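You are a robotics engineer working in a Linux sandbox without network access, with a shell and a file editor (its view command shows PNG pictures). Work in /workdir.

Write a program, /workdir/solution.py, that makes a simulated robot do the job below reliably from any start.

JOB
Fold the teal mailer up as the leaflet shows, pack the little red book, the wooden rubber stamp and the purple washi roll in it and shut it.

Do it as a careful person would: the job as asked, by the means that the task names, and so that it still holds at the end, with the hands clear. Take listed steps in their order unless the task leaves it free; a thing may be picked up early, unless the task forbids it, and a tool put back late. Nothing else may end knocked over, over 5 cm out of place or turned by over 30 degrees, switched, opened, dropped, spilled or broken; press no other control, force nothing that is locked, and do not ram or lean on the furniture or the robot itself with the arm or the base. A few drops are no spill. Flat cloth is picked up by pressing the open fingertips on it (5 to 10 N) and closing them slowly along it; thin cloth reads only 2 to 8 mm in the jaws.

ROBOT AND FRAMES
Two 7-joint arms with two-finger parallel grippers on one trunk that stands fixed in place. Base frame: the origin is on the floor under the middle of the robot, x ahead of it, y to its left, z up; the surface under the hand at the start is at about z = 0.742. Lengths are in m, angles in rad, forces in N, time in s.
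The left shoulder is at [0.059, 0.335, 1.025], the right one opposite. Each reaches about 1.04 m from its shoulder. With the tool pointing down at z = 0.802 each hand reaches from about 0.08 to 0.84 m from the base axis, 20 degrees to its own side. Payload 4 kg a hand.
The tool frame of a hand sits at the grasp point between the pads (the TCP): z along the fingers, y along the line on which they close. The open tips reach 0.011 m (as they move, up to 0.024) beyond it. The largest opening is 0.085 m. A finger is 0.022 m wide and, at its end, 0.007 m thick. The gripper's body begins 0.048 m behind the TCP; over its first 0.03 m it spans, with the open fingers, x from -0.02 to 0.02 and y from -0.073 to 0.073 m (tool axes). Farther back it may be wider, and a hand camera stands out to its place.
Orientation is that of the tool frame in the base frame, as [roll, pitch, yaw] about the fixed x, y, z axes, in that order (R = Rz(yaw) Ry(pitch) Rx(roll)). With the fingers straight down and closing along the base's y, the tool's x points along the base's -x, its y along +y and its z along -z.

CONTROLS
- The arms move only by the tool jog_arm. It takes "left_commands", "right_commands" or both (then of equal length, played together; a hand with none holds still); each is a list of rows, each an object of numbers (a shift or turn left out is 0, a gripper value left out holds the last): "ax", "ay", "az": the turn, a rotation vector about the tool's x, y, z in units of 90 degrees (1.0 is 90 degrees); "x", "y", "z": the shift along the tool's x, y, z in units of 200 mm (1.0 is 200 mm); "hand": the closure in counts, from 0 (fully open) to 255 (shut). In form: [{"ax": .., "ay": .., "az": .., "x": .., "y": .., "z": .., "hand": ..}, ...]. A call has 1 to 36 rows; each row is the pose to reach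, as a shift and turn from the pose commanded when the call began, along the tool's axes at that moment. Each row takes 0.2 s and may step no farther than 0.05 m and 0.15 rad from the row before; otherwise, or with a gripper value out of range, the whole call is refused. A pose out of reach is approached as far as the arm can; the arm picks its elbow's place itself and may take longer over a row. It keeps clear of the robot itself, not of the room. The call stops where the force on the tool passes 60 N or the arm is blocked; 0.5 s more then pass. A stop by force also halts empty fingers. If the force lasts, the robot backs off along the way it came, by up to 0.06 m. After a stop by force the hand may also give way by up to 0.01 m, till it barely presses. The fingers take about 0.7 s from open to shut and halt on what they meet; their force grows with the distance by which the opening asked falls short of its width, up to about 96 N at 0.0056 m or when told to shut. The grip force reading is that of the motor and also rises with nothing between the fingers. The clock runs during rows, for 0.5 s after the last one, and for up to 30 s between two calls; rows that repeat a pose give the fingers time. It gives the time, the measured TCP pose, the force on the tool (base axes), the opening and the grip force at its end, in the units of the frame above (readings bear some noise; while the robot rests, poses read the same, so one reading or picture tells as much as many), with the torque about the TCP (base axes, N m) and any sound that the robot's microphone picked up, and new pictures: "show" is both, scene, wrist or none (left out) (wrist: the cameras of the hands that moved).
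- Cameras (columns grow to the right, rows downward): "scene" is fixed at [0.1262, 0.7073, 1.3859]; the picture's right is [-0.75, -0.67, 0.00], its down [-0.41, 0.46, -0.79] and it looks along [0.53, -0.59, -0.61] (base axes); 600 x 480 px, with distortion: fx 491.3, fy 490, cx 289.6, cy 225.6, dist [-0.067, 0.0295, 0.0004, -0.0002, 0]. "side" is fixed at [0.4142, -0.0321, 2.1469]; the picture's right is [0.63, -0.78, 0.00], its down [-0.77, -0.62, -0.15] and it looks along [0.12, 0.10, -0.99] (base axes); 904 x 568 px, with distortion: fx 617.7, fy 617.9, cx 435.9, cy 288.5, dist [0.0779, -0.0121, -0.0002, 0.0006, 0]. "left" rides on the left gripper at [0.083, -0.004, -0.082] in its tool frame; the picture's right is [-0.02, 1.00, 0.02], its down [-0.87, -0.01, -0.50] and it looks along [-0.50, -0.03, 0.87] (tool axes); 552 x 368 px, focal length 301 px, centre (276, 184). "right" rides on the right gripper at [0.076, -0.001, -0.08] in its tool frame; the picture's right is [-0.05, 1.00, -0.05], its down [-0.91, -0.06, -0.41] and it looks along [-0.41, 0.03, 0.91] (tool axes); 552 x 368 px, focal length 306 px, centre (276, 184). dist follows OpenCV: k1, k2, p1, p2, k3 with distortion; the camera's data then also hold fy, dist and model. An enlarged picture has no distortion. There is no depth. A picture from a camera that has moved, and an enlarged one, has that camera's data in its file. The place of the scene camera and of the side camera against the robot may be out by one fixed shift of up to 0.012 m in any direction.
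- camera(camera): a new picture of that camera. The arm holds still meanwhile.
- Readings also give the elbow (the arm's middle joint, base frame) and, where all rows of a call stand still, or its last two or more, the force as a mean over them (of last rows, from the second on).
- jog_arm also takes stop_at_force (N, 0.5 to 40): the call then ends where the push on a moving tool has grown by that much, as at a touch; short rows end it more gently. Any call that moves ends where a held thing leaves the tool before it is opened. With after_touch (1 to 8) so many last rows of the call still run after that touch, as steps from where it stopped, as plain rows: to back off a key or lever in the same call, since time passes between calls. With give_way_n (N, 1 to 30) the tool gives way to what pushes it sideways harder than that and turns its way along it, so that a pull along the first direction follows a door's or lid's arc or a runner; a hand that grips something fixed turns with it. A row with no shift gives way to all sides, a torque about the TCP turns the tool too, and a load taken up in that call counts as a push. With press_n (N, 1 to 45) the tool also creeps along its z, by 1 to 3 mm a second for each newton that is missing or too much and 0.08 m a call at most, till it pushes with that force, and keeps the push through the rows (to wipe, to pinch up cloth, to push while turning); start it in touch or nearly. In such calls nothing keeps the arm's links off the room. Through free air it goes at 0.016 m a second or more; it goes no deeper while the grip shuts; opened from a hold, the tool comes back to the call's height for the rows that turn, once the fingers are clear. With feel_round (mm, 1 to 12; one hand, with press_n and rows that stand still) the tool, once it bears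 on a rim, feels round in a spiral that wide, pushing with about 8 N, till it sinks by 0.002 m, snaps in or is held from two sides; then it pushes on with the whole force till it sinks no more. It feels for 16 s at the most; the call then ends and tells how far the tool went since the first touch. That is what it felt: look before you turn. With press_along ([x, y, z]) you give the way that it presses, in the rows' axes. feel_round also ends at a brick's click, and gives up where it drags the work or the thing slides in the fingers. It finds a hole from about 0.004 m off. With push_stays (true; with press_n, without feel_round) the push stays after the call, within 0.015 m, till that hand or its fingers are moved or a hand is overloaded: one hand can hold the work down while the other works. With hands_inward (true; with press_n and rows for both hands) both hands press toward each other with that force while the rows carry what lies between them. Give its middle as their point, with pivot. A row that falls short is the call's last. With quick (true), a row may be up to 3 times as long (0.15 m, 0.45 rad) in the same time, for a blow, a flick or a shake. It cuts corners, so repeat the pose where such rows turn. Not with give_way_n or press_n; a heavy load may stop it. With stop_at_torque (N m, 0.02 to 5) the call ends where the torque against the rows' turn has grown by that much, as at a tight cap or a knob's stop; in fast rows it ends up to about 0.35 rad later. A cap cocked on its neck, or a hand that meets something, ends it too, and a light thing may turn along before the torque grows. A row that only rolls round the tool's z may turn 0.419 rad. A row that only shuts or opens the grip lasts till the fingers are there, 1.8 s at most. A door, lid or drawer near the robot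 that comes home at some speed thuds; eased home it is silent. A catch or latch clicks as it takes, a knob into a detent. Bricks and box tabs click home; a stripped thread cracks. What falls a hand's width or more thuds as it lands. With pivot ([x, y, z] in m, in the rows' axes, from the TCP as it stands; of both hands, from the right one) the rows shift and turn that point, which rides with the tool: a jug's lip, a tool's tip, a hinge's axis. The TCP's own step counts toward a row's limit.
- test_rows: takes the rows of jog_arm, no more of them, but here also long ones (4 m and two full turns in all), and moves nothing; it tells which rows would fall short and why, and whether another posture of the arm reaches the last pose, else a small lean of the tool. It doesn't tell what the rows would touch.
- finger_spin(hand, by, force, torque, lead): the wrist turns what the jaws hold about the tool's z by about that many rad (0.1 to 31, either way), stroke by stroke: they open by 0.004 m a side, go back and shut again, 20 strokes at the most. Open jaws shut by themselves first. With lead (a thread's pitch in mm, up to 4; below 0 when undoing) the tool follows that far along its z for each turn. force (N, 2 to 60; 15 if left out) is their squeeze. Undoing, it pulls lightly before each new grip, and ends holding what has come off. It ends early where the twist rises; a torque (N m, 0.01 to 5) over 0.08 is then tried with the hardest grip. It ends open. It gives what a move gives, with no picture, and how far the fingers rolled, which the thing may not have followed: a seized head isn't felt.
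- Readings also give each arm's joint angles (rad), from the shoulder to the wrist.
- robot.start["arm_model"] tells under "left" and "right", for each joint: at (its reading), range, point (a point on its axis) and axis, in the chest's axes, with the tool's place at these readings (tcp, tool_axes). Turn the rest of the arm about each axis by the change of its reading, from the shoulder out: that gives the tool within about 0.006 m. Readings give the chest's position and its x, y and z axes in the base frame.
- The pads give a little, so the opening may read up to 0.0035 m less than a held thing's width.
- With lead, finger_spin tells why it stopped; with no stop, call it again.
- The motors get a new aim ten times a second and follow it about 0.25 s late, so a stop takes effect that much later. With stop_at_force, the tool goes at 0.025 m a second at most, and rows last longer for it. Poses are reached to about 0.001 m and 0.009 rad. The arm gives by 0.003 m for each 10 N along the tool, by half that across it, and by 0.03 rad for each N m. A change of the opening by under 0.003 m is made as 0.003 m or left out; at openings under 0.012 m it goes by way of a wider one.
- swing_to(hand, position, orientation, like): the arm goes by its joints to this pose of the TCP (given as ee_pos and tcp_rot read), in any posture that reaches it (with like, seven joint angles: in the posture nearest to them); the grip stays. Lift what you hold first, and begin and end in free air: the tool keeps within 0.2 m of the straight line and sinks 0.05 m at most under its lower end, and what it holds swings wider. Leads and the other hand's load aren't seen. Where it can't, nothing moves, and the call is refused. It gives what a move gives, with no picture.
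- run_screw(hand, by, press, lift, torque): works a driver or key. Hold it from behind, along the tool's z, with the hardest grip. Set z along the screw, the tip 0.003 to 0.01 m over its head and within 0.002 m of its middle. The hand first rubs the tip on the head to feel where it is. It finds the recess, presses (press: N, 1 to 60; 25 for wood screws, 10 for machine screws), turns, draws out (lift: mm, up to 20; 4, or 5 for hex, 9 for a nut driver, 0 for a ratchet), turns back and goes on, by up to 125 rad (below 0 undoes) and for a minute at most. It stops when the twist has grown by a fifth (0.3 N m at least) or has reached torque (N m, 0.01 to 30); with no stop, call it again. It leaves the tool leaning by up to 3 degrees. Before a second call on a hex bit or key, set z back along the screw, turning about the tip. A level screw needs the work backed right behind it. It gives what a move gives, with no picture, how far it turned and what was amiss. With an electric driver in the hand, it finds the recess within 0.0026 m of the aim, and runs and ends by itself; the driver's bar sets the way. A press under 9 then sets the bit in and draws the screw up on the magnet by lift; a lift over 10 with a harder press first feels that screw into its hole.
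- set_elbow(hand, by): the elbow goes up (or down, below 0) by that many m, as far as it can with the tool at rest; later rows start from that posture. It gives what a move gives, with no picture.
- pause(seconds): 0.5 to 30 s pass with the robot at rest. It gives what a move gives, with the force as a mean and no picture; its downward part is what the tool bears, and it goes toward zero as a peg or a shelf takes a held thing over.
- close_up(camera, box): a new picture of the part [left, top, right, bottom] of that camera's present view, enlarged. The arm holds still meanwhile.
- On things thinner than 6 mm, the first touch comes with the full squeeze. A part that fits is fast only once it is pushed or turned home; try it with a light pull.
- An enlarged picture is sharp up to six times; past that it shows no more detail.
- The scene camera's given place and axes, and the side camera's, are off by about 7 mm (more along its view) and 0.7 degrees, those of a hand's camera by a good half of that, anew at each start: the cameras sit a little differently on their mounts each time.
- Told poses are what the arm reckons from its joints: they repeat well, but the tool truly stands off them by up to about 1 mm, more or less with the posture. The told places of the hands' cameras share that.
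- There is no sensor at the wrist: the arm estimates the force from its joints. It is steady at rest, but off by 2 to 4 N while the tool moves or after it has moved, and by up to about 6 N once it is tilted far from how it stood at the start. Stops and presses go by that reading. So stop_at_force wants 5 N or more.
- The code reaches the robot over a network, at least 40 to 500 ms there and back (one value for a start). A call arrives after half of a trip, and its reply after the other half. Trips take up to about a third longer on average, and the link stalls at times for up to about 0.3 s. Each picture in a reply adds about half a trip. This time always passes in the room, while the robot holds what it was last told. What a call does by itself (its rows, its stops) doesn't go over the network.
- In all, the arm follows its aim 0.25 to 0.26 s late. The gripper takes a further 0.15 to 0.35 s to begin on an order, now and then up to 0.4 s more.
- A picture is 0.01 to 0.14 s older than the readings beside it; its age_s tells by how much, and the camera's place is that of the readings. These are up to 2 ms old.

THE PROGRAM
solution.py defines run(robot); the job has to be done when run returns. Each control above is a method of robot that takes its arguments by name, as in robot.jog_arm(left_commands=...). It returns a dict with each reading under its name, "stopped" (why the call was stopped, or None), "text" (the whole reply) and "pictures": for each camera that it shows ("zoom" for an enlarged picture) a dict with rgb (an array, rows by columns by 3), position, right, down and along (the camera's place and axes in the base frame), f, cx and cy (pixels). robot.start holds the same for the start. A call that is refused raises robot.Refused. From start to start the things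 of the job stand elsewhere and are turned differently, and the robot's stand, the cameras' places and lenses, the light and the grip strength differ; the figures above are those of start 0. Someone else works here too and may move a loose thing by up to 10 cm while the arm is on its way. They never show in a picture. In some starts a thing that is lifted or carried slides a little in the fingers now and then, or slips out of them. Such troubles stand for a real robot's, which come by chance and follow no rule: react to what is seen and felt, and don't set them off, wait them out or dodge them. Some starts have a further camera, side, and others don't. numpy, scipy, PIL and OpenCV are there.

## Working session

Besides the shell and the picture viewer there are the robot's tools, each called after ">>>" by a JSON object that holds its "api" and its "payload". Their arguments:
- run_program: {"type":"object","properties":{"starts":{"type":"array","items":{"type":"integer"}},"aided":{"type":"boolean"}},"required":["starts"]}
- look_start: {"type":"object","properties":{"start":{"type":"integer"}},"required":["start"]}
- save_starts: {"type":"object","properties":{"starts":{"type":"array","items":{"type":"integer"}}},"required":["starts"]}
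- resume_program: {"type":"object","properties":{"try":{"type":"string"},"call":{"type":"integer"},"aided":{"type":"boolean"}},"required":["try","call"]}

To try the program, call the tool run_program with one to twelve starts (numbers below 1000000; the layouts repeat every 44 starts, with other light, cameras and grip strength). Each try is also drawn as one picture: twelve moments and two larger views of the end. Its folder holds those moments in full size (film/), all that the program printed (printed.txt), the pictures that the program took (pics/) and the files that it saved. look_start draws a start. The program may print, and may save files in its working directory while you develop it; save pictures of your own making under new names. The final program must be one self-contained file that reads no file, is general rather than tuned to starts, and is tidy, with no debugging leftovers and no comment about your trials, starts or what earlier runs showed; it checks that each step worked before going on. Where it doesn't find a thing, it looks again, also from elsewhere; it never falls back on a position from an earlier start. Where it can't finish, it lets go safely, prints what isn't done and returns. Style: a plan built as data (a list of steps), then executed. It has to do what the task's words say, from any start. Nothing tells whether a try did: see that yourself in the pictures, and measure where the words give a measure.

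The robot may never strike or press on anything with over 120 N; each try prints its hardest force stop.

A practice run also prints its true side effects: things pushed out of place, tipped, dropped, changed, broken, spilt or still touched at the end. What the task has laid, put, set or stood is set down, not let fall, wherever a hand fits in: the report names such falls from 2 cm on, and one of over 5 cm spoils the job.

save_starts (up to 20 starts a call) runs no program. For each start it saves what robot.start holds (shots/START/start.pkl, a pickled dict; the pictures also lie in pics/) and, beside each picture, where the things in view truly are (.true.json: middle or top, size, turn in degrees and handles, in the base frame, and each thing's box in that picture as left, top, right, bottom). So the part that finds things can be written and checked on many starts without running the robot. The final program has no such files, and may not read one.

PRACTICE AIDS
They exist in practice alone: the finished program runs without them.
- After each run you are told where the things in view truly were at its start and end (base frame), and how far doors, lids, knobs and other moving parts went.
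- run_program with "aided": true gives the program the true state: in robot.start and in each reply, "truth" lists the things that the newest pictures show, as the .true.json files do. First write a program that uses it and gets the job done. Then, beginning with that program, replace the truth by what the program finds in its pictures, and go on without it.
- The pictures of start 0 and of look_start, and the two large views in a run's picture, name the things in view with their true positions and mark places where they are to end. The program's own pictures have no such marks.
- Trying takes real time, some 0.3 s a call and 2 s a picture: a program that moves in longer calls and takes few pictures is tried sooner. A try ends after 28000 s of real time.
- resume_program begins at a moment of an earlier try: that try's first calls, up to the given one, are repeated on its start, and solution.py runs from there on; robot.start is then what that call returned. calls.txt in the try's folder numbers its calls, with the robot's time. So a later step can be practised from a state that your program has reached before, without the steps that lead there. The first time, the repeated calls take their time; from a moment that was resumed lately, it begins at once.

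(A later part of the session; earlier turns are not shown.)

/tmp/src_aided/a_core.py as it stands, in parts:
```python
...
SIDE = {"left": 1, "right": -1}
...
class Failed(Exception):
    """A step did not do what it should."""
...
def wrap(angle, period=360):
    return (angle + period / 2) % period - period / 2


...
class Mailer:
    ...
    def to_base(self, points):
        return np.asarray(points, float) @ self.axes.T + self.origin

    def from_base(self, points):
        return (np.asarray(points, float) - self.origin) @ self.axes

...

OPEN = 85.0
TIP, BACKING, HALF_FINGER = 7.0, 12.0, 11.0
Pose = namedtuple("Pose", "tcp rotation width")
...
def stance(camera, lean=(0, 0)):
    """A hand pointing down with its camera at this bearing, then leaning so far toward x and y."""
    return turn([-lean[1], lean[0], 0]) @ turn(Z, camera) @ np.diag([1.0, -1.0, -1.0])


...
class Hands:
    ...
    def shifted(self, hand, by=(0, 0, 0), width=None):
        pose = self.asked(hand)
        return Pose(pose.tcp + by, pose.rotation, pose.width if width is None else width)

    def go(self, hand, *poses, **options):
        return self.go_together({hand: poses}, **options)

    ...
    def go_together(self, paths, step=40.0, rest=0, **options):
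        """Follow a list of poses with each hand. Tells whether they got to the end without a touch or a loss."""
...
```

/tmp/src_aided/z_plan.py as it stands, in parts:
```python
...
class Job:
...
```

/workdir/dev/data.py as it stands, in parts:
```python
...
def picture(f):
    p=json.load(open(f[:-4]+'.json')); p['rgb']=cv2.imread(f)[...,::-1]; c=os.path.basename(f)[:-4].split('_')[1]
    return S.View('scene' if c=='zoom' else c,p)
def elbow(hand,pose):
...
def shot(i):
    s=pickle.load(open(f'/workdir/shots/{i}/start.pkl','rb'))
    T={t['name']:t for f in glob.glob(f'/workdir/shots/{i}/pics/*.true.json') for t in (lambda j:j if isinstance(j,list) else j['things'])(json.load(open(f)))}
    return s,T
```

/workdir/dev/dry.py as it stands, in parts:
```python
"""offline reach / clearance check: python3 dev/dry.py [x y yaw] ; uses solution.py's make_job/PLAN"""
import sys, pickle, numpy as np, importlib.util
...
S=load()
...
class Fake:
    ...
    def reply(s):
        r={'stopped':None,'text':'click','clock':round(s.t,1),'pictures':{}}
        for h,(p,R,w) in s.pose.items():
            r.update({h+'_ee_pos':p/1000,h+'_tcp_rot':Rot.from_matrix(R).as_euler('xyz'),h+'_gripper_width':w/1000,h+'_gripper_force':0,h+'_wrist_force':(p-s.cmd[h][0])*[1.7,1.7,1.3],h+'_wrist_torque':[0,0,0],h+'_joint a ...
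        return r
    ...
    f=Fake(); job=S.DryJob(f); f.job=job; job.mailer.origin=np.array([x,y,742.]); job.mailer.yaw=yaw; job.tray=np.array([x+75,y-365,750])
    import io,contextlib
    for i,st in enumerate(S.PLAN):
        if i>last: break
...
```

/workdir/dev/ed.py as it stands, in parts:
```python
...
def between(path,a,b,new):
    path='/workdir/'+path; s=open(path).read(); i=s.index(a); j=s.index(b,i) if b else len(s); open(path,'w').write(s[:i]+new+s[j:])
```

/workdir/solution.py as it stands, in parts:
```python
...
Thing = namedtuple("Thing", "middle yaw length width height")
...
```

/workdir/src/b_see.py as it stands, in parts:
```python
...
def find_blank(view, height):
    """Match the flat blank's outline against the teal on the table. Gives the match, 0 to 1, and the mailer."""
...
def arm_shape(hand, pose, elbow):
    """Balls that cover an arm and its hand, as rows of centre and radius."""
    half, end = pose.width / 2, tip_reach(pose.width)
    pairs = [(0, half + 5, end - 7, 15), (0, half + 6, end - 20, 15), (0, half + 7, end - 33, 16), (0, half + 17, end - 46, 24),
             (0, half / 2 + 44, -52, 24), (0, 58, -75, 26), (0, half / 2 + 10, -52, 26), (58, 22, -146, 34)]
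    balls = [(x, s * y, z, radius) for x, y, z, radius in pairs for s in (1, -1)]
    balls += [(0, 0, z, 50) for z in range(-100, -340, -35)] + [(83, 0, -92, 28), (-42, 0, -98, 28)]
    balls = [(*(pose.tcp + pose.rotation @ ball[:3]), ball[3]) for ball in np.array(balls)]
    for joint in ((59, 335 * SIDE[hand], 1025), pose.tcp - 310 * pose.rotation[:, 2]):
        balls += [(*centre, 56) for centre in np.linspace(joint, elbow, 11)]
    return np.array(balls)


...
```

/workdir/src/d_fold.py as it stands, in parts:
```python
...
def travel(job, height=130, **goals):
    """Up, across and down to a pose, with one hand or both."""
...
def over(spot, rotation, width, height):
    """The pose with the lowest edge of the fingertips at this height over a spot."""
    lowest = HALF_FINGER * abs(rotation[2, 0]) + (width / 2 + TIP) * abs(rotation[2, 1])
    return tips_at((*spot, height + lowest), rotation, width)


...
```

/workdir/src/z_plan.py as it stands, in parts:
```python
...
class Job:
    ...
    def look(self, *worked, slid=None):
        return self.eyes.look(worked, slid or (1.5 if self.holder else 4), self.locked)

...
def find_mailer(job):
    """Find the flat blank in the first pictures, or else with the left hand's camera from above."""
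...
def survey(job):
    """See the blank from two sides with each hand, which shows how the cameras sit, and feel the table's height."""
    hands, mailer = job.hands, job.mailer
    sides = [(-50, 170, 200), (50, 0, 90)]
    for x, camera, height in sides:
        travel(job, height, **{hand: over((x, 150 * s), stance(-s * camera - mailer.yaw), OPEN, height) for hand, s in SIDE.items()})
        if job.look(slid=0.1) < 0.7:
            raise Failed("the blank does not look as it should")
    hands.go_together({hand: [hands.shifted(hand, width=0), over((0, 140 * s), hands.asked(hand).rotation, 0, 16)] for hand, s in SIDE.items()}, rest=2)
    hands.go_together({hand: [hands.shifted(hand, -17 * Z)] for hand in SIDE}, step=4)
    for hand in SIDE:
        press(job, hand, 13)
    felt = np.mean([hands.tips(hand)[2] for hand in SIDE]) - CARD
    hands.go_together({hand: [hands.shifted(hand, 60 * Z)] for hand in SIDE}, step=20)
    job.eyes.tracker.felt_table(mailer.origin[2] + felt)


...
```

```bash
cd /workdir && python3 - <<'E'
import sys; sys.path.insert(0,'dev'); from ed import *
sub('dev/b2',"DEV_LAST={last}\\n","DEV_LAST={last}\\nDEV_SIDE={\"SIDE\" in os.environ}\\n")
sub('dev/dry.py',"h+'_gripper_force':0,","h+'_gripper_force':20,h+'_elbow':[0,0,2],","    import io,contextlib\n","""    job.things={n:S.Thing(np.array([tx,y-295+ty,764.]),a,*sz,1) for n,tx,ty,a,sz in [('book',690,0,85,(80,60,16)),('stamp',570,15,95,(48,42,17)),('roll',330,-100,0,(52,52,16))]}
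    S.spot_thing=lambda *a:True; S.holds=lambda j:True; S.seat_in_hand=lambda j,n:np.zeros(3); job.eyes.view=lambda c:None; job.eyes.tracker.felt_table=lambda h:None
    if first>=19: job.tray[1]=y-295
    import io,contextlib
""")
E
dev/b2 && python3 dev/dry.py 470 240 20 19 30 2>&1 | cut -c1-190 | tail -62; P="340 170 -30;580 360 43;580 170 0;400 360 -30" dev/d4 0 3
```

```text
19 draw the box to the tray
  t=359.7 r n= 1 front:-2(pad-1@0)
  t=362.2 r n= 8 front:-4(backing1@2)
20 let go of the front wall
  t=364.3 r n= 6 front:-2(pad-1@0)
21 pack the book
  t=397.1 r n= 6 floor:-1(pad1@5)
  t=399.2 r n= 6 floor:0(pad1@0)
  t=401.9 l n= 9 HANDS (27, 'pad1/knuckle1') left front ear:3(pad1@8) left outer:0(pad1@8)
22 pack the stamp
  t=440.4 r n= 6 floor:-1(pad1@5)
  t=442.5 r n= 6 floor:0(pad1@0)
23 pack the washi roll
  t=457.3 r n= 5 LIMIT (0.19, 'rj4') short 0
  t=459.6 r n= 7 LIMIT (0.19, 'rj4') short 0
  t=471.5 r n= 6 floor:0(pad1@5)
  t=473.6 r n= 6 floor:0(pad1@0)
24 take hold of the lid
  t=481.5 l n=14 LIMIT (0.11, 'lj6') short 0
  t=485.8 l n=17 flap:-1(pad-1@12)
25 fold the right wing in
  t=503.7 r n=36 right wing:-6(palm@28) lid:0(pad-1@23)
  t=508.4 r n=19 lid:0(pad-1@0) right wing:-6(palm@0)
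  t=511.9 r n=13 lid:0(pad-1@0) right wing:-6(palm@0)
26 change hands
  t=518.3 r n=17 flap:-1(pad-1@12)
  t=522.5 l n= 6 LIMIT (0.08, 'lj6') short 0
27 fold the left wing in
  t=525.2 l n= 9 LIMIT (0.09, 'lj6') short 0
  t=533.3 l n=36 left wing:-6(palm@28) lid:0(pad1@23)
  t=538.0 l n=19 lid:0(pad1@0) left wing:-6(palm@0)
  t=541.5 l n=13 lid:0(pad1@0) left wing:-6(palm@0)
28 fold the tuck flap in
  t=547.3 l n= 3 back:-1(pad-1@2) lid:4(link1@2) left back ear:0(pad-1@2) left outer:-1(pad-1@2) left wing:4(link1@2)
  t=553.8 r n=28 flap:-1(pad1@0)
Traceback (most recent call last):
  File "/workdir/dev/dry.py", line 125, in <module>
    print(i,st.what); st.action(job,*st.arguments)
                      ~~~~~~~~~^^^^^^^^^^^^^^^^^^^
  File "/workdir/solution.py", line 1332, in fold_flap
    raise Failed("the tuck flap slipped out of the fingers")
sol.Failed: the tuck flap slipped out of the fingers
-- 340 170 -30
-- 580 360 43
3   t=  3.9 l+r n=15 LIMIT (0.0, 'rj6') short 386
3   t=  9.6 l+r n=24 LIMIT (0.0, 'rj6') short 563
3   t= 11.5 l+r n= 5 LIMIT (0.0, 'rj6') short 562
3   t= 13.4 l+r n= 5 LIMIT (0.0, 'rj6') short 476
3   t= 16.0 r n= 2 LIMIT (0.0, 'rj6') short 478
3   t= 17.5 l+r n= 3 LIMIT (0.0, 'rj6') short 474
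-- 580 170 0
-- 400 360 -30
3   t=  4.1 l+r n=16 LIMIT (0.11, 'lj7') short 0
3   t=  9.8 l+r n=24 LIMIT (0.15, 'lj7') short 0
```

```bash
cd /workdir && sed -i "s/S.View('scene' if c=='zoom' else c,p)/S.View('scene' if c=='zoom' else c,p,None)/" dev/data.py && cat > dev/t4.py <<'E'
import sys; sys.path.insert(0,'dev'); from data import *
class R: pass
for i in range(int(sys.argv[1]),int(sys.argv[2])):
    s,T=shot(i); t=T['teal mailer']; r=R(); r.start=s
    if len(sys.argv)>3: s['pictures'].pop('side',0)
    job=S.Job(r); q=[round(S.find_blank(v,742)[0],2) for v in job.eyes.first.values()]; S.find_mailer(job); m=job.mailer
    d=[round(np.linalg.norm(m.to_base((x*(72-113),-159,310))-[59,-335,1025])) for x in (1,-1)]
    print(i,np.round(np.array(t['centre'][:2])*1000).astype(int),round(S.wrap(t['yaw']+90)),d,q,m.origin-np.array(t['centre'])*1000,round(S.wrap(m.yaw-t['yaw']-90),1))
E
export OMP_NUM_THREADS=1; python3 dev/t4.py 0 10 n > /tmp/o1 & python3 dev/t4.py 10 20 n > /tmp/o2; wait; cat /tmp/o1 /tmp/o2
```

```text
0 [489 172] 8 [537, 608] [1.06, 0.44, 0.92] [ 0.2  2.1 -1.4] -0.7
1 [360 229] -4 [476, 519] [1.07, 0.04, 0.57] [-2.  -2.3 -2.5] 0.3
2 [419 356] 43 [698, 780] [0.8, 0.04, 0.8] [-4.4 -0.   0.7] -0.1
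3 [447 300] -25 [581, 591] [1.07, 0.5, 0.92] [-4.   0.1  0.5] -0.3
4 [499 203] -26 [532, 557] [1.06, 0.37, 0.92] [ 0.7 -0.1 -2. ] 0.4
5 [394 298] -20 [553, 568] [0.95, 0.47, 0.8] [-2.1  0.1 -1.1] 0.0
6 [488 225] 0 [555, 614] [0.99, 0.17, 0.81] [-5.2  0.9 -2.2] -0.2
7 [412 214] 13 [519, 588] [1.06, 0.07, 0.94] [-0.6 -1.4 -4.6] 0.1
8 [394 217] 9 [501, 564] [1.07, 0.06, 0.67] [-3.8 -1.2  1.3] 0.2
9 [420 274] 29 [603, 680] [1.04, 0.12, 0.75] [-0.3 -1.2 -0.8] -0.3
10 [549 338] -30 [665, 675] [1.09, 0.34, 1.06] [-3.1 -5.4  1. ] -0.3
11 [436 256] 32 [605, 685] [1.03, 0.13, 0.72] [-2.3 -4.4  1.3] 0.1
12 [499 275] 36 [674, 755] [1.0, 0.32, 0.83] [-5.  -2.4 -1.5] 0.3
13 [490 216] -4 [548, 603] [1.05, 0.35, 0.92] [-4.9  3.3  3.2] 0.3
14 [502 198] 15 [579, 654] [1.06, 0.6, 1.01] [-0.9  0.5 -3.9] 0.3
15 [433 219] -23 [503, 522] [1.02, 0.14, 0.7] [-5.9  0.9 -0.2] -0.5
16 [496 224] -5 [558, 612] [1.09, 0.16, 1.04] [ 0.6  0.5 -1.3] -0.1
17 [342 246] -9 [482, 514] [1.03, 0.41, 0.48] [-2.   0.2 -1.5] 0.5
18 [576 203] -24 [578, 613] [1.05, 0.29, 1.0] [-5.  -2.7 -2.7] 0.0
19 [447 197] -11 [497, 541] [1.05, 0.54, 0.9] [-2.4 -0.1 -3.2] 0.2
```

```bash
cd /workdir && python3 - <<'E'
import sys; sys.path.insert(0,'dev'); from ed import *
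sub('src/a_core.py','''    def go(self, hand''','''    def within_reach(self, hand, pose):
        """The pose, drawn level toward the shoulder as far as the arm's length calls for."""
        wrist = pose.tcp - WRIST * pose.rotation[:, 2] - self.mailer.from_base(SHOULDER[hand])
        level = np.hypot(*wrist[:2])
        return pose._replace(tcp=pose.tcp - (wrist - wrist[2] * Z) * max(0, 1 - np.sqrt(ARM ** 2 - wrist[2] ** 2) / level))

    def go(self, hand''','''OPEN = 85.0
''','''SHOULDER = {hand: (59, 335 * s, 1025) for hand, s in SIDE.items()}
ARM, WRIST, OPEN = 705.0, 310.0, 85.0
''')
sub('src/b_see.py','((59, 335 * SIDE[hand], 1025), pose.tcp - 310 *','(SHOULDER[hand], pose.tcp - WRIST *')
between('src/z_plan.py','    sides = [(-50','    hands.go_together({hand: [hands.shifted(hand, -17','''    for x, camera, height in [(-50, 165, 190), (50, 0, 90)]:
        places = {hand: over((x, 160 * s), stance(-s * camera - mailer.yaw), OPEN, height) for hand, s in SIDE.items()}
        travel(job, height, **{hand: hands.within_reach(hand, place) for hand, place in places.items()})
        if job.look(slid=0.1) < 0.7:
            raise Failed("the blank does not look as it should")
    hands.go_together({hand: [over((-35, 160 * s), places[hand].rotation, 0, height) for height in (50, 16)] for hand, s in SIDE.items()}, step=25, rest=3)
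''')
sub('dev/dry.py',"h+'_gripper_width':w/1000","h+'_gripper_width':(2.7 if abs(w-.7)<.1 else w)/1000")
E
dev/b2 && python3 dev/dry.py 470 240 20 28 30 2>&1 | cut -c1-190 | tail -32; P="340 246 -9;419 356 43;576 203 -24;549 338 -30" dev/d4 0 3; python3 dev/dry.py 470 240 20 5 18 2>&1 | grep -E "LIMIT|HANDS|Err|time|Fail" | cut -c1-100
```

```text
28 fold the tuck flap in
  t=547.9 l n= 3 back:-1(pad-1@2) lid:4(link1@2) left back ear:0(pad-1@2) left outer:-1(pad-1@2) left wing:4(link1@2)
  t=554.4 r n=28 flap:-1(pad1@0)
29 tuck the flap in
  t=562.9 l n= 3 HANDS (29, 'pad-1/pad-1') flap:0(pad-1@2)
  t=565.0 r n= 6 HANDS (29, 'pad-1/pad-1') flap:2(pad-1@0)
  t=567.1 r n= 6 flap:2(pad-1@0)
  t=572.7 r n= 3 back:0(pad-1@2) lid:3(inner1@2)
  t=578.8 l n=26 HANDS (17, 'link1/link-1') flap:-6(inner1@17) lid:-6(knuckle1@16)
  t=581.5 l n= 9 lid:-4(pad1@3) flap:-4(pad-1@7)
30 press the lid home
  t=584.0 l n= 8 lid:-1(pad1@0) flap:-2(pad-1@0)
  t=587.5 l n=13 lid:-5(pad1@4)
  t=597.2 l n=21 lid:-4(pad-1@3) flap:0(backing-1@4)
  t=600.7 l n=13 lid:-1(pad-1@0)
time 600.7000000000003
-- 340 246 -9
3   t=  3.5 l+r n=13 LIMIT (0.0, 'lj7') short 0
3   t=  9.0 l+r n=23 LIMIT (0.04, 'lj7') short 0
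3   t= 11.7 l+r n= 9 LIMIT (0.16, 'lj4') short 0
3   t= 13.6 l+r n= 5 LIMIT (0.14, 'lj4') short 0
3   t= 14.9 l n= 2 LIMIT (0.14, 'lj4') short 0
3   t= 17.7 l+r n= 3 LIMIT (0.15, 'lj4') short 0
-- 419 356 43
3   t=  3.7 l+r n=14 LIMIT (0.0, 'lj7') short 0
3   t=  9.2 l+r n=23 LIMIT (0.0, 'lj7') short 1
3   t= 11.9 l+r n= 9 LIMIT (0.07, 'lj4') short 0
3   t= 13.8 l+r n= 5 LIMIT (0.05, 'lj4') short 0 j6=0.15
3   t= 15.1 l n= 2 LIMIT (0.05, 'lj4') short 0 j6=0.11
3   t= 17.9 l+r n= 3 LIMIT (0.07, 'lj4') short 0
-- 576 203 -24
-- 549 338 -30
3   t=  3.9 l+r n=15 LIMIT (0.15, 'lj7') short 0
3   t=  9.4 l+r n=23 LIMIT (0.16, 'lj7') short 0
  t=347.4 l n=10 LIMIT (0.18, 'lj4') short 0 j6=0.02 left front ear:-1(palm@9) left outer:-2(palm@8)
  t=348.7 l n= 2 LIMIT (0.18, 'lj4') short 0 floor:-3(pad1@0) front:1(inner1@0) left front ear:-5(pa
  t=350.0 l n= 2 LIMIT (0.18, 'lj4') short 0 floor:0(pad1@0) front:2(inner1@0) left front ear:-1(pal
  t=351.1 l n= 1 LIMIT (0.18, 'lj4') short 0 floor:0(pad1@0) front:2(inner1@0) left front ear:-1(pal
  t=353.0 l n= 5 LIMIT (0.18, 'lj4') short 0 floor:0(pad1@0) front:2(inner1@0) left front ear:-1(pal
  t=355.1 l n= 6 LIMIT (0.19, 'lj4') short 0 j6=0.10 left front ear:1(pad1@0) left back ear:4(pad1@0
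time 357.99999999999983
```

```bash
cd /workdir && python3 - <<'E'
import sys; sys.path.insert(0,'dev'); from ed import *
sub('src/z_plan.py','[(-50, 165, 190), (50, 0, 90)]','[(-30, 140, 190), (60, -20, 90)]','over((x, 160 * s), stance(-s','over((x, 145 * s - 40), stance(-s','over((-35, 160 * s), places','over((35 * s, 120 * s - 50), places')
E
dev/b2 && P="340 246 -9;419 356 43;576 203 -24;549 338 -30" dev/d4 0 3
```

```text
-- 340 246 -9
-- 419 356 43
-- 576 203 -24
-- 549 338 -30
```

>>> {"api": "run_program", "payload": {"starts": [0,2,5,12], "aided": true}}

```text
start 0: the program ran to its end; ended at 718 s after 380 calls; force stops 0; side effects: none; picture: runs/032_start0/film.png
truly, at the start (base frame, m): teal mailer middle [0.489, 0.172, 0.743], turned -82.0 degrees; little red book middle [0.691, -0.164, 0.755], turned -112.0 degrees; teal mailer inside top [0.493, 0.172, 0.745], turned -82.0 degrees; wooden rubber stamp middle [0.609, -0.157, 0.756], turned -76.0 degrees; purple washi roll middle [0.526, -0.159, 0.755], turned 110.0 degrees; teal mailer back wall middle [0.584, 0.185, 0.743], turned to -0.0 degrees (shut 90.0, open 0.0); teal mailer left outer wall middle [0.471, 0.306, 0.743], turned to -0.0 degrees (shut 90.0, open 0.0); teal mailer left back ear middle [0.567, 0.305, 0.743], turned to 0.0 degrees (shut 90.0, open 0.0); teal mailer front wall middle [0.395, 0.159, 0.743], turned to -0.0 degrees (shut 90.0, open 0.0); teal mailer left front ear middle [0.38, 0.28, 0.743], turned to -0.0 degrees (shut 90.0, open 0.0); teal mailer left wall top middle [0.466, 0.345, 0.743], turned to 0.0 degrees (shut 90.0, open 0.0); teal mailer right outer wall middle [0.507, 0.038, 0.743], turned to -0.0 degrees (shut 90.0,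 open 0.0); teal mailer right back ear middle [0.599, 0.064, 0.743], turned to 0.0 degrees (shut 90.0, open 0.0); teal mailer lid middle [0.677, 0.197, 0.743], turned to -0.0 degrees (shut 90.0, open 0.0); teal mailer left inner wall middle [0.461, 0.384, 0.743], turned to 0.0 degrees (shut 90.0, open 0.0); teal mailer left lid wing middle [0.662, 0.31, 0.743], turned to 0.0 degrees (shut 90.0, open 0.0)
truly, at the end (base frame, m): teal mailer middle [0.506, 0.207, 0.743], turned -91.0 degrees; little red book middle [0.512, 0.241, 0.752], turned -3.0 degrees; wooden rubber stamp middle [0.483, 0.18, 0.753], turned -1.0 degrees; purple washi roll middle [0.535, 0.173, 0.752], turned 135.0 degrees; teal mailer left wall top middle [0.508, 0.302, 0.816], turned to 92.1 degrees (shut 90.0, open 0.0); teal mailer right wall top middle [0.505, 0.112, 0.816], turned to 90.0 degrees (shut 90.0, open 0.0); teal mailer left lid wing middle [0.51, 0.293, 0.787], turned to 93.3 degrees (shut 90.0, open 0.0); teal mailer lid middle [0.507, 0.207, 0.814], turned to 91.5 degrees (shut 90.0, open 0.0); teal mailer left front ear middle [0.475, 0.303, 0.779], turned to 89.5 degrees (shut 90.0, open 0.0); teal mailer right back ear middle [0.537, 0.112, 0.778], turned to 89.5 degrees (shut 90.0, open 0.0); teal mailer left outer wall middle [0.508, 0.306, 0.78], turned to 89.6 degrees (shut 90.0, open 0.0); teal mailer left inner wall middle [0.508, 0.299, 0.78], turned to 87.4 degrees (shut 90.0, open 0.0); teal mailer right outer wall middle [0.505, 0.109, 0.78], turned to 89.6 degrees (shut 90.0, open 0.0); teal mailer right lid wing middle [0.507, 0.122, 0.787], turned to 93.4 degrees (shut 90.0, open 0.0); teal mailer right inner wall middle [0.505, 0.116, 0.78], turned to 89.4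 degrees (shut 90.0, open 0.0); teal mailer front wall middle [0.447, 0.208, 0.779], turned to 89.4 degrees (shut 90.0, open 0.0)
truly, parts that move: teal mailer back wall turns from 90 (shut) to 0 (open) degrees: -0 at the start, -0 to 161.2 on the way, 90.8 at the end; teal mailer left outer wall turns from 90 (shut) to 0 (open) degrees: -0 at the start, -0 to 90.4 on the way, 89.6 at the end; teal mailer left back ear turns from 90 (shut) to 0 (open) degrees: 0 at the start, -71.6 to 163.1 on the way, 89.5 at the end; teal mailer front wall turns from 90 (shut) to 0 (open) degrees: -0 at the start, -0 to 161.4 on the way, 89.4 at the end; teal mailer left front ear turns from 90 (shut) to 0 (open) degrees: -0 at the start, -78.6 to 172 on the way, 89.5 at the end; teal mailer left wall top turns from 90 (shut) to 0 (open) degrees: 0 at the start, 0 to 99.2 on the way, 92.1 at the end; teal mailer right outer wall turns from 90 (shut) to 0 (open) degrees: -0 at the start, -0 to 90.3 on the way, 89.6 at the end; teal mailer right back ear turns from 90 (shut) to 0 (open) degrees: 0 at the start, -71.6 to 161.7 on the way, 89.5 at the end

start 2: the program ran to its end; ended at 660 s after 315 calls; force stops 0; side effects: none; picture: runs/032_start2/film.png
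truly, at the start (base frame, m): teal mailer middle [0.419, 0.356, 0.742], turned -47.0 degrees; little red book middle [0.657, -0.078, 0.754], turned -87.0 degrees; teal mailer inside top [0.422, 0.359, 0.744], turned -47.0 degrees; wooden rubber stamp middle [0.58, -0.057, 0.755], turned -4.0 degrees; purple washi roll middle [0.468, -0.072, 0.755], turned 87.0 degrees; order board middle [0.568, -0.068, 0.747], turned -87.0 degrees; folded red t-shirt middle [0.663, -0.259, 0.77]; folded red t-shirt middle [0.668, -0.252, 0.75]; teal mailer back wall middle [0.489, 0.422, 0.742], turned to -0.0 degrees (shut 90.0, open 0.0); teal mailer lid middle [0.558, 0.485, 0.742], turned to -0.0 degrees (shut 90.0, open 0.0); teal mailer left back ear middle [0.405, 0.509, 0.742], turned to 0.0 degrees (shut 90.0, open 0.0); teal mailer left lid wing middle [0.48, 0.569, 0.742], turned to 0.0 degrees (shut 90.0, open 0.0); teal mailer left outer wall middle [0.327, 0.455, 0.742], turned to -0.0 degrees (shut 90.0, open 0.0); teal mailer right back ear middle [0.571, 0.331, 0.742], turned to 0.0 degrees (shut 90.0, open 0.0); teal mailer right lid wing middle [0.636, 0.401, 0.742], turned to 0.0 degrees (shut 90.0, open 0.0); teal mailer tuck flap middle [0.624, 0.547, 0.742], turned to -0.0 degrees (shut 90.0, open 0.0)
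truly, at the end (base frame, m): teal mailer middle [0.49, 0.229, 0.742], turned -90.0 degrees; little red book middle [0.494, 0.255, 0.751], turned 179.0 degrees; teal mailer inside top [0.494, 0.229, 0.744], turned -90.0 degrees; wooden rubber stamp middle [0.581, -0.055, 0.755], turned -3.0 degrees; purple washi roll middle [0.468, -0.071, 0.755], turned 87.0 degrees; order board middle [0.568, -0.068, 0.747], turned -87.0 degrees; teal mailer left wall top middle [0.49, 0.325, 0.815], turned to 88.0 degrees (shut 90.0, open 0.0); teal mailer left lid wing middle [0.559, 0.344, 0.872], turned to 0.0 degrees (shut 90.0, open 0.0); teal mailer left outer wall middle [0.49, 0.328, 0.779], turned to 89.6 degrees (shut 90.0, open 0.0); teal mailer left inner wall middle [0.49, 0.321, 0.779], turned to 91.5 degrees (shut 90.0, open 0.0); teal mailer left front ear middle [0.458, 0.325, 0.777], turned to 89.5 degrees (shut 90.0, open 0.0); teal mailer left back ear middle [0.522, 0.325, 0.777], turned to 89.5 degrees (shut 90.0, open 0.0); teal mailer right lid wing middle [0.558, 0.115, 0.871], turned to 0.1 degrees (shut 90.0, open 0.0); teal mailer right back ear middle [0.522, 0.134, 0.777], turned to 89.5 degrees (shut 90.0, open 0.0); teal mailer right wall top middle [0.49, 0.134, 0.815], turned to 86.6 degrees (shut 90.0, open 0.0); teal mailer right outer wall middle [0.49, 0.131, 0.779], turned to 89.6 degrees (shut 90.0, open 0.0)
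truly, parts that move: teal mailer back wall turns from 90 (shut) to 0 (open) degrees: -0 at the start, -0 to 163.1 on the way, 90.6 at the end; teal mailer lid turns from 90 (shut) to 0 (open) degrees: -0 at the start, -26.3 to 7.6 on the way, -10.9 at the end; teal mailer left back ear turns from 90 (shut) to 0 (open) degrees: 0 at the start, -78.8 to 165.3 on the way, 89.5 at the end; teal mailer left lid wing turns from 90 (shut) to 0 (open) degrees: 0 at the start, 0 to 4.2 on the way, 0 at the end; teal mailer left outer wall turns from 90 (shut) to 0 (open) degrees: -0 at the start, -0 to 90.4 on the way, 89.6 at the end; teal mailer right back ear turns from 90 (shut) to 0 (open) degrees: 0 at the start, -78.8 to 163.1 on the way, 89.5 at the end; teal mailer right lid wing turns from 90 (shut) to 0 (open) degrees: 0 at the start, 0 to 0.1 on the way, 0.1 at the end; teal mailer tuck flap turns from 90 (shut) to 0 (open) degrees: -0 at the start, -0 to 0.8 on the way, 0.7 at the end
EXC 22 the stamp could not be carried to the box

start 5: the program ran to its end; ended at 595 s after 328 calls; force stops 0; side effects: none; picture: runs/032_start5/film.png
truly, at the start (base frame, m): teal mailer middle [0.394, 0.298, 0.747], turned -110.0 degrees; little red book middle [0.528, -0.17, 0.759], turned 85.0 degrees; teal mailer inside top [0.398, 0.297, 0.748], turned -110.0 degrees; wooden rubber stamp middle [0.442, -0.129, 0.76], turned 106.0 degrees; purple washi roll middle [0.344, -0.139, 0.759], turned 135.0 degrees; teal mailer back wall middle [0.484, 0.265, 0.747], turned to -0.0 degrees (shut 90.0, open 0.0); order board middle [0.445, -0.152, 0.752], turned -93.0 degrees; teal mailer lid middle [0.572, 0.233, 0.747], turned to -0.0 degrees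 (shut 90.0, open 0.0); teal mailer left back ear middle [0.524, 0.38, 0.747], turned to 0.0 degrees (shut 90.0, open 0.0); teal mailer right back ear middle [0.441, 0.152, 0.747], turned to 0.0 degrees (shut 90.0, open 0.0); teal mailer left outer wall middle [0.44, 0.425, 0.747], turned to -0.0 degrees (shut 90.0, open 0.0); teal mailer left lid wing middle [0.611, 0.34, 0.747], turned to 0.0 degrees (shut 90.0, open 0.0); teal mailer right outer wall middle [0.348, 0.171, 0.747], turned to -0.0 degrees (shut 90.0, open 0.0); teal mailer right lid wing middle [0.532, 0.126, 0.747], turned to 0.0 degrees (shut 90.0, open 0.0); teal mailer front wall middle [0.304, 0.331, 0.747], turned to 0.0 degrees (shut 90.0, open 0.0); teal mailer left wall top middle [0.454, 0.462, 0.747], turned to 0.0 degrees (shut 90.0, open 0.0)
truly, at the end (base frame, m): teal mailer middle [0.491, 0.2, 0.747], turned -90.0 degrees; little red book middle [0.494, 0.235, 0.756], turned 0.0 degrees; teal mailer inside top [0.495, 0.2, 0.748], turned -90.0 degrees; wooden rubber stamp middle [0.445, -0.128, 0.76], turned 105.0 degrees; purple washi roll middle [0.344, -0.138, 0.759], turned 135.0 degrees; order board middle [0.445, -0.151, 0.752], turned -93.0 degrees; teal mailer left wall top middle [0.49, 0.295, 0.82], turned to 90.2 degrees (shut 90.0, open 0.0); teal mailer left lid wing middle [0.56, 0.314, 0.876], turned to -0.0 degrees (shut 90.0, open 0.0); teal mailer left outer wall middle [0.49, 0.299, 0.784], turned to 89.6 degrees (shut 90.0, open 0.0); teal mailer left inner wall middle [0.49, 0.291, 0.784], turned to 89.2 degrees (shut 90.0, open 0.0); teal mailer left front ear middle [0.457, 0.295, 0.782], turned to 89.5 degrees (shut 90.0, open 0.0); teal mailer left back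 ear middle [0.523, 0.295, 0.782], turned to 89.5 degrees (shut 90.0, open 0.0); teal mailer lid middle [0.56, 0.2, 0.876], turned to -10.8 degrees (shut 90.0, open 0.0); teal mailer front wall middle [0.431, 0.2, 0.783], turned to 89.4 degrees (shut 90.0, open 0.0); teal mailer back wall middle [0.549, 0.2, 0.784], turned to 90.1 degrees (shut 90.0, open 0.0); teal mailer right front ear middle [0.458, 0.105, 0.782], turned to 89.5 degrees (shut 90.0, open 0.0)
truly, parts that move: teal mailer back wall turns from 90 (shut) to 0 (open) degrees: -0 at the start, -0 to 163.1 on the way, 90.1 at the end; teal mailer lid turns from 90 (shut) to 0 (open) degrees: -0 at the start, -32 to 7.4 on the way, -10.8 at the end; teal mailer left back ear turns from 90 (shut) to 0 (open) degrees: 0 at the start, -78.8 to 163.6 on the way, 89.5 at the end; teal mailer right back ear turns from 90 (shut) to 0 (open) degrees: 0 at the start, -78.8 to 164.1 on the way, 89.5 at the end; teal mailer left outer wall turns from 90 (shut) to 0 (open) degrees: -0 at the start, -0 to 90.4 on the way, 89.6 at the end; teal mailer left lid wing turns from 90 (shut) to 0 (open) degrees: 0 at the start, 0 to 4.3 on the way, -0 at the end; teal mailer right outer wall turns from 90 (shut) to 0 (open) degrees: -0 at the start, -0 to 90.4 on the way, 89.6 at the end; teal mailer right lid wing turns from 90 (shut) to 0 (open) degrees: 0 at the start, 0 to 0.1 on the way, 0.1 at the end
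EXC 22 the stamp could not be carried to the box

start 12: the program ran to its end; ended at 485 s after 292 calls; force stops 0; side effects: none; picture: runs/032_start12/film.png
truly, at the start (base frame, m): teal mailer middle [0.499, 0.275, 0.742], turned -54.0 degrees; little red book middle [0.536, -0.2, 0.754], turned -96.0 degrees; teal mailer inside top [0.502, 0.277, 0.743], turned -54.0 degrees; wooden rubber stamp middle [0.47, -0.193, 0.755], turned 90.0 degrees; purple washi roll middle [0.409, -0.179, 0.754], turned -54.0 degrees; teal mailer front wall middle [0.422, 0.219, 0.742], turned to 0.0 degrees (shut 90.0, open 0.0); teal mailer right outer wall middle [0.579, 0.166, 0.742], turned to -0.0 degrees (shut 90.0, open 0.0); teal mailer right front ear middle [0.495, 0.121, 0.742], turned to -0.0 degrees (shut 90.0, open 0.0); teal mailer back wall middle [0.576, 0.331, 0.742], turned to -0.0 degrees (shut 90.0, open 0.0); teal mailer right wall top middle [0.602, 0.134, 0.742], turned to 0.0 degrees (shut 90.0, open 0.0); teal mailer right back ear middle [0.647, 0.233, 0.742], turned to 0.0 degrees (shut 90.0, open 0.0); teal mailer left front ear middle [0.351, 0.317, 0.742], turned to -0.0 degrees (shut 90.0, open 0.0); teal mailer left outer wall middle [0.419, 0.384, 0.742], turned to -0.0 degrees (shut 90.0, open 0.0); teal mailer right inner wall middle [0.625, 0.102, 0.742], turned to 0.0 degrees (shut 90.0, open 0.0); teal mailer left back ear middle [0.503, 0.428, 0.742], turned to 0.0 degrees (shut 90.0, open 0.0); order board middle [0.48, -0.196, 0.747], turned -97.0 degrees
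truly, at the end (base frame, m): teal mailer middle [0.489, 0.2, 0.742], turned -90.0 degrees; little red book middle [0.536, -0.2, 0.754], turned -96.0 degrees; teal mailer inside top [0.493, 0.2, 0.743], turned -90.0 degrees; wooden rubber stamp middle [0.47, -0.192, 0.755], turned 91.0 degrees; purple washi roll middle [0.409, -0.179, 0.754], turned -54.0 degrees; order board middle [0.48, -0.196, 0.747], turned -97.0 degrees; teal mailer left wall top middle [0.489, 0.295, 0.815], turned to 88.8 degrees (shut 90.0, open 0.0); teal mailer left front ear middle [0.456, 0.295, 0.777], turned to 89.5 degrees (shut 90.0, open 0.0); teal mailer left lid wing middle [0.559, 0.314, 0.871], turned to 0.1 degrees (shut 90.0, open 0.0); teal mailer left outer wall middle [0.489, 0.299, 0.779], turned to 89.6 degrees (shut 90.0, open 0.0); teal mailer left inner wall middle [0.489, 0.291, 0.779], turned to 90.6 degrees (shut 90.0, open 0.0); teal mailer left back ear middle [0.522, 0.295, 0.777], turned to 89.5 degrees (shut 90.0, open 0.0); folded red t-shirt middle [0.596, -0.419, 0.75]; folded red t-shirt middle [0.59, -0.426, 0.77]; teal mailer front wall middle [0.43, 0.2, 0.778], turned to 89.3 degrees (shut 90.0, open 0.0); teal mailer right lid wing middle [0.559, 0.086, 0.871], turned to 0.1 degrees (shut 90.0, open 0.0)
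truly, parts that move: teal mailer front wall turns from 90 (shut) to 0 (open) degrees: 0 at the start, 0 to 161.7 on the way, 89.3 at the end; teal mailer right outer wall turns from 90 (shut) to 0 (open) degrees: -0 at the start, -0 to 90.4 on the way, 89.6 at the end; teal mailer right front ear turns from 90 (shut) to 0 (open) degrees: -0 at the start, -78.9 to 171.7 on the way, 89.5 at the end; teal mailer back wall turns from 90 (shut) to 0 (open) degrees: -0 at the start, -0 to 163 on the way, 90.2 at the end; teal mailer right wall top turns from 90 (shut) to 0 (open) degrees: 0 at the start, -0.4 to 99 on the way, 85.1 at the end; teal mailer right back ear turns from 90 (shut) to 0 (open) degrees: 0 at the start, -78.8 to 161.5 on the way, 89.5 at the end; teal mailer left front ear turns from 90 (shut) to 0 (open) degrees: -0 at the start, -78.9 to 172 on the way, 89.5 at the end; teal mailer left outer wall turns from 90 (shut) to 0 (open) degrees: -0 at the start, -0 to 90.3 on the way, 89.6 at the end
EXC 21 the book could not be carried to the box
```

```bash
cd /workdir; dev/s 32 2 22 | head -32; dev/s 32 5 22 | head -16;  dev/s 32 12 21 | head -26
```

```text
# 032_start2
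== 22 pack the stamp
241 508s go_freely R(91.1 -283.0 110.3) e(1.7 0.0 0.3) F(0 0 -2) w61.2
242   FIND stamp 0.76 (91 -286 23 -4) w41.5 ERR(-1 0 0 0 -1) 
243 511s go_freely R(91.7 -285.7 40.2) e(0.9 0.6 0.2) F(0 1 1) w61.2
244   FIND stamp 0.72 (90 -286 23 -4) w41.8 ERR(-1 1 0 0 0) 
245 513s take R(91.2 -285.9 32.7) e(1.1 0.2 0.6) F(1 1 1) w52.4
246 516s take R(90.9 -286.9 9.1) e(0.8 -0.8 0.0) F(0 0 1) w52.4
247 519s take R(91.3 -286.8 7.8) e(1.2 -0.7 0.4) F(0 -1 1) w42.0 g17
248 520s take R(90.7 -286.8 39.9) e(0.7 -0.8 0.5) F(-1 3 -3) w42.0 g17
249 522s pack R(-29.1 -266.1 44.6) e(1.0 -1.1 0.9) F(1 1 0) w42.0 g18
250 526s pack R(-22.2 -24.5 102.9) e(-0.1 -0.5 0.2) F(0 1 -1) w42.0 g17
251   FIND stamp 0.48 (-23 -27 118 0) w41.8 ERR(-1 -2 -1 0 0) tilt3
   SEAT False (0.5 -0.6 15.8)
252 532s put_back R(90.5 -286.0 34.6) e(0.5 -0.0 0.3) F(0 0 -1) w42.0 g17
253 535s set_down R(90.7 -286.1 8.0) e(0.6 -0.0 2.7) F(0 0 0) w42.0 g16 J(0.2 1.0 -0.6 1.3 0.6 1.0 2.2)
   ! stopped in row 10 (right hand): the force on the tool changed by as much as was asked
254 537s set_down R(90.8 -286.0 9.7) e(0.1 0.0 0.0) F(0 0 0) w52.0
255 538s put_back R(90.5 -286.4 60.1) e(-0.2 -0.3 0.4) F(0 1 -1) w52.0
256 540s go_freely R(90.0 -286.0 110.2) e(-0.1 -0.1 0.1) F(0 0 -1) w62.1
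257   FIND stamp 0.76 (91 -286 23 -3) w41.6 ERR(-1 1 0 1 0) 
258 542s go_freely R(90.9 -286.0 40.1) e(0.1 -0.1 -0.0) F(0 1 -1) w62.1
259   FIND stamp 0.72 (90 -286 23 -3) w41.8 ERR(-1 1 0 1 0) 
260 545s take R(89.9 -286.1 32.5) e(-0.3 -0.4 0.4) F(0 0 -1) w52.0
261 547s take R(90.1 -285.7 8.3) e(0.0 0.0 -0.8) F(0 0 0) w52.0
262 550s take R(90.3 -285.7 7.1) e(0.1 0.0 -0.3) F(0 0 0) w42.0 g18
263 551s take R(90.5 -286.4 39.7) e(0.3 -0.7 0.3) F(0 1 -1) w42.0 g18
264 553s pack R(-30.6 -265.0 43.8) e(-0.5 -0.1 0.1) F(0 0 -1) w42.0 g17
265 556s pack R(-22.3 -24.3 103.6) e(-0.3 -0.4 0.9) F(0 -0 -1) w42.0 g18
266   FIND stamp 0.43 (-22 -25 120 -2) w43.1 ERR(0 -1 -1 -2 1) tilt3
   SEAT False (0.6 0.2 17.1)
267 562s put_back R(90.0 -286.0 34.4) e(-0.1 -0.3 0.1) F(2 1 1) w42.0 g18
# 032_start5
== 22 pack the stamp
252 448s go_freely R(-30.6 -265.0 111.0) e(-0.6 -0.0 0.0) F(-2 0 1) w0.0
253 450s home_in R(-29.9 -264.3 110.3) e(-0.0 0.7 0.3) F(-1 -1 0) w62.3
254 452s go_freely R(-48.1 -330.6 109.8) e(-0.6 -0.1 -0.2) F(-2 1 0) w62.3
255   FIND stamp 0.80 (-48 -330 23 -74) w41.5 ERR(1 0 0 0 -0) 
256 454s go_freely R(-48.0 -330.1 39.7) e(0.0 0.2 -0.5) F(-1 0 1) w62.3
257   FIND stamp 0.75 (-48 -330 23 -75) w41.3 ERR(1 0 0 -1 -1) 
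258 455s take R(-48.3 -330.4 31.9) e(-0.6 -0.1 -0.1) F(-1 0 2) w51.5
259 457s take R(-47.6 -330.3 9.2) e(0.1 -0.0 0.2) F(-1 -1 4) w51.5
260 460s take R(-47.6 -330.3 7.7) e(0.1 -0.0 0.2) F(-1 -1 4) w42.1 g20
261 460s take R(-48.3 -330.2 39.5) e(-0.6 0.1 -0.0) F(-3 0 0) w42.1 g20
262 464s pack R(-30.0 -264.7 43.7) e(-0.0 0.3 -0.1) F(-1 -3 1) w42.1 g20
263 467s pack R(-22.5 -24.1 102.7) e(-0.6 -0.0 -0.1) F(-1 -1 0) w42.1 g20
264   FIND stamp 0.38 (-28 -24 118 2) w39.6 ERR(-5 0 -1 2 -2) tilt3
   SEAT False (-0.7 0.2 16.0)
# 032_start12
== 21 pack the book
253 441s go_freely R(43.6 -403.1 111.1) e(0.2 -0.8 0.0) F(0 1 0) w80.0
254   FIND book 0.80 (47 -401 22 84) w59.3 ERR(1 -1 0 -0 -1) 
255 443s go_freely R(48.2 -401.5 41.1) e(0.7 -0.8 -0.1) F(-1 -2 1) w80.0
256   FIND book 0.76 (47 -400 22 84) w58.6 ERR(1 0 -0 0 -1) 
257 445s take R(47.0 -400.0 33.3) e(-0.1 -0.3 0.2) F(0 -4 1) w68.9
258 447s take R(47.5 -400.3 17.5) e(0.5 -0.6 7.3) F(-1 -3 1) w69.3 J(0.5 0.8 0.5 1.7 -0.6 0.8 -1.4)
   ! stopped in row 5 (right hand): the force on the tool changed by as much as was asked
259 448s take R(47.5 -399.9 18.5) e(-0.1 0.4 -0.4) F(-1 -2 -1) w68.9
260 449s take R(47.1 -400.3 51.2) e(-0.5 -0.0 0.3) F(-2 -3 -1) w68.9
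261 450s go_freely R(46.0 -399.8 111.1) e(-1.2 -0.0 0.1) F(0 -2 0) w78.8
262   FIND book 0.80 (48 -400 22 84) w59.3 ERR(1 -1 0 -0 -1) 
263 452s go_freely R(47.0 -400.9 40.4) e(-0.6 -0.5 -0.3) F(0 -1 -1) w78.8
264   FIND book 0.76 (47 -400 22 84) w58.5 ERR(1 0 -0 0 -1) 
265 454s take R(46.8 -400.1 32.9) e(-0.7 -0.2 -0.2) F(-1 -1 -1) w68.9
266 456s take R(47.4 -400.1 17.9) e(0.0 -0.1 7.8) F(-2 -2 2) w68.9 J(0.5 0.8 0.5 1.7 -0.6 0.7 -1.4)
   ! stopped in row 5 (right hand): the force on the tool changed by as much as was asked
267 457s take R(47.2 -399.8 19.0) e(-0.3 0.3 -0.4) F(-2 -2 1) w68.9
268 458s take R(46.7 -399.8 51.0) e(-0.8 0.3 -0.4) F(0 -0 2) w68.9
269 459s go_freely R(46.5 -399.3 111.3) e(-0.8 0.5 0.3) F(0 -1 1) w78.8
270   FIND book 0.80 (47 -401 22 84) w59.2 ERR(1 -1 0 -0 -1) 
271 461s go_freely R(47.1 -400.0 40.4) e(-0.4 0.5 -0.4) F(0 -0 1) w78.8
272   FIND book 0.76 (47 -400 22 84) w58.7 ERR(1 0 0 -0 -1) 
273 463s take R(46.7 -399.9 33.2) e(-0.6 -0.4 0.2) F(0 -1 0) w68.9
274 465s take R(47.4 -400.1 17.6) e(0.2 -0.6 7.6) F(1 -3 0) w68.9 J(0.5 0.8 0.5 1.7 -0.6 0.8 -1.4)
```

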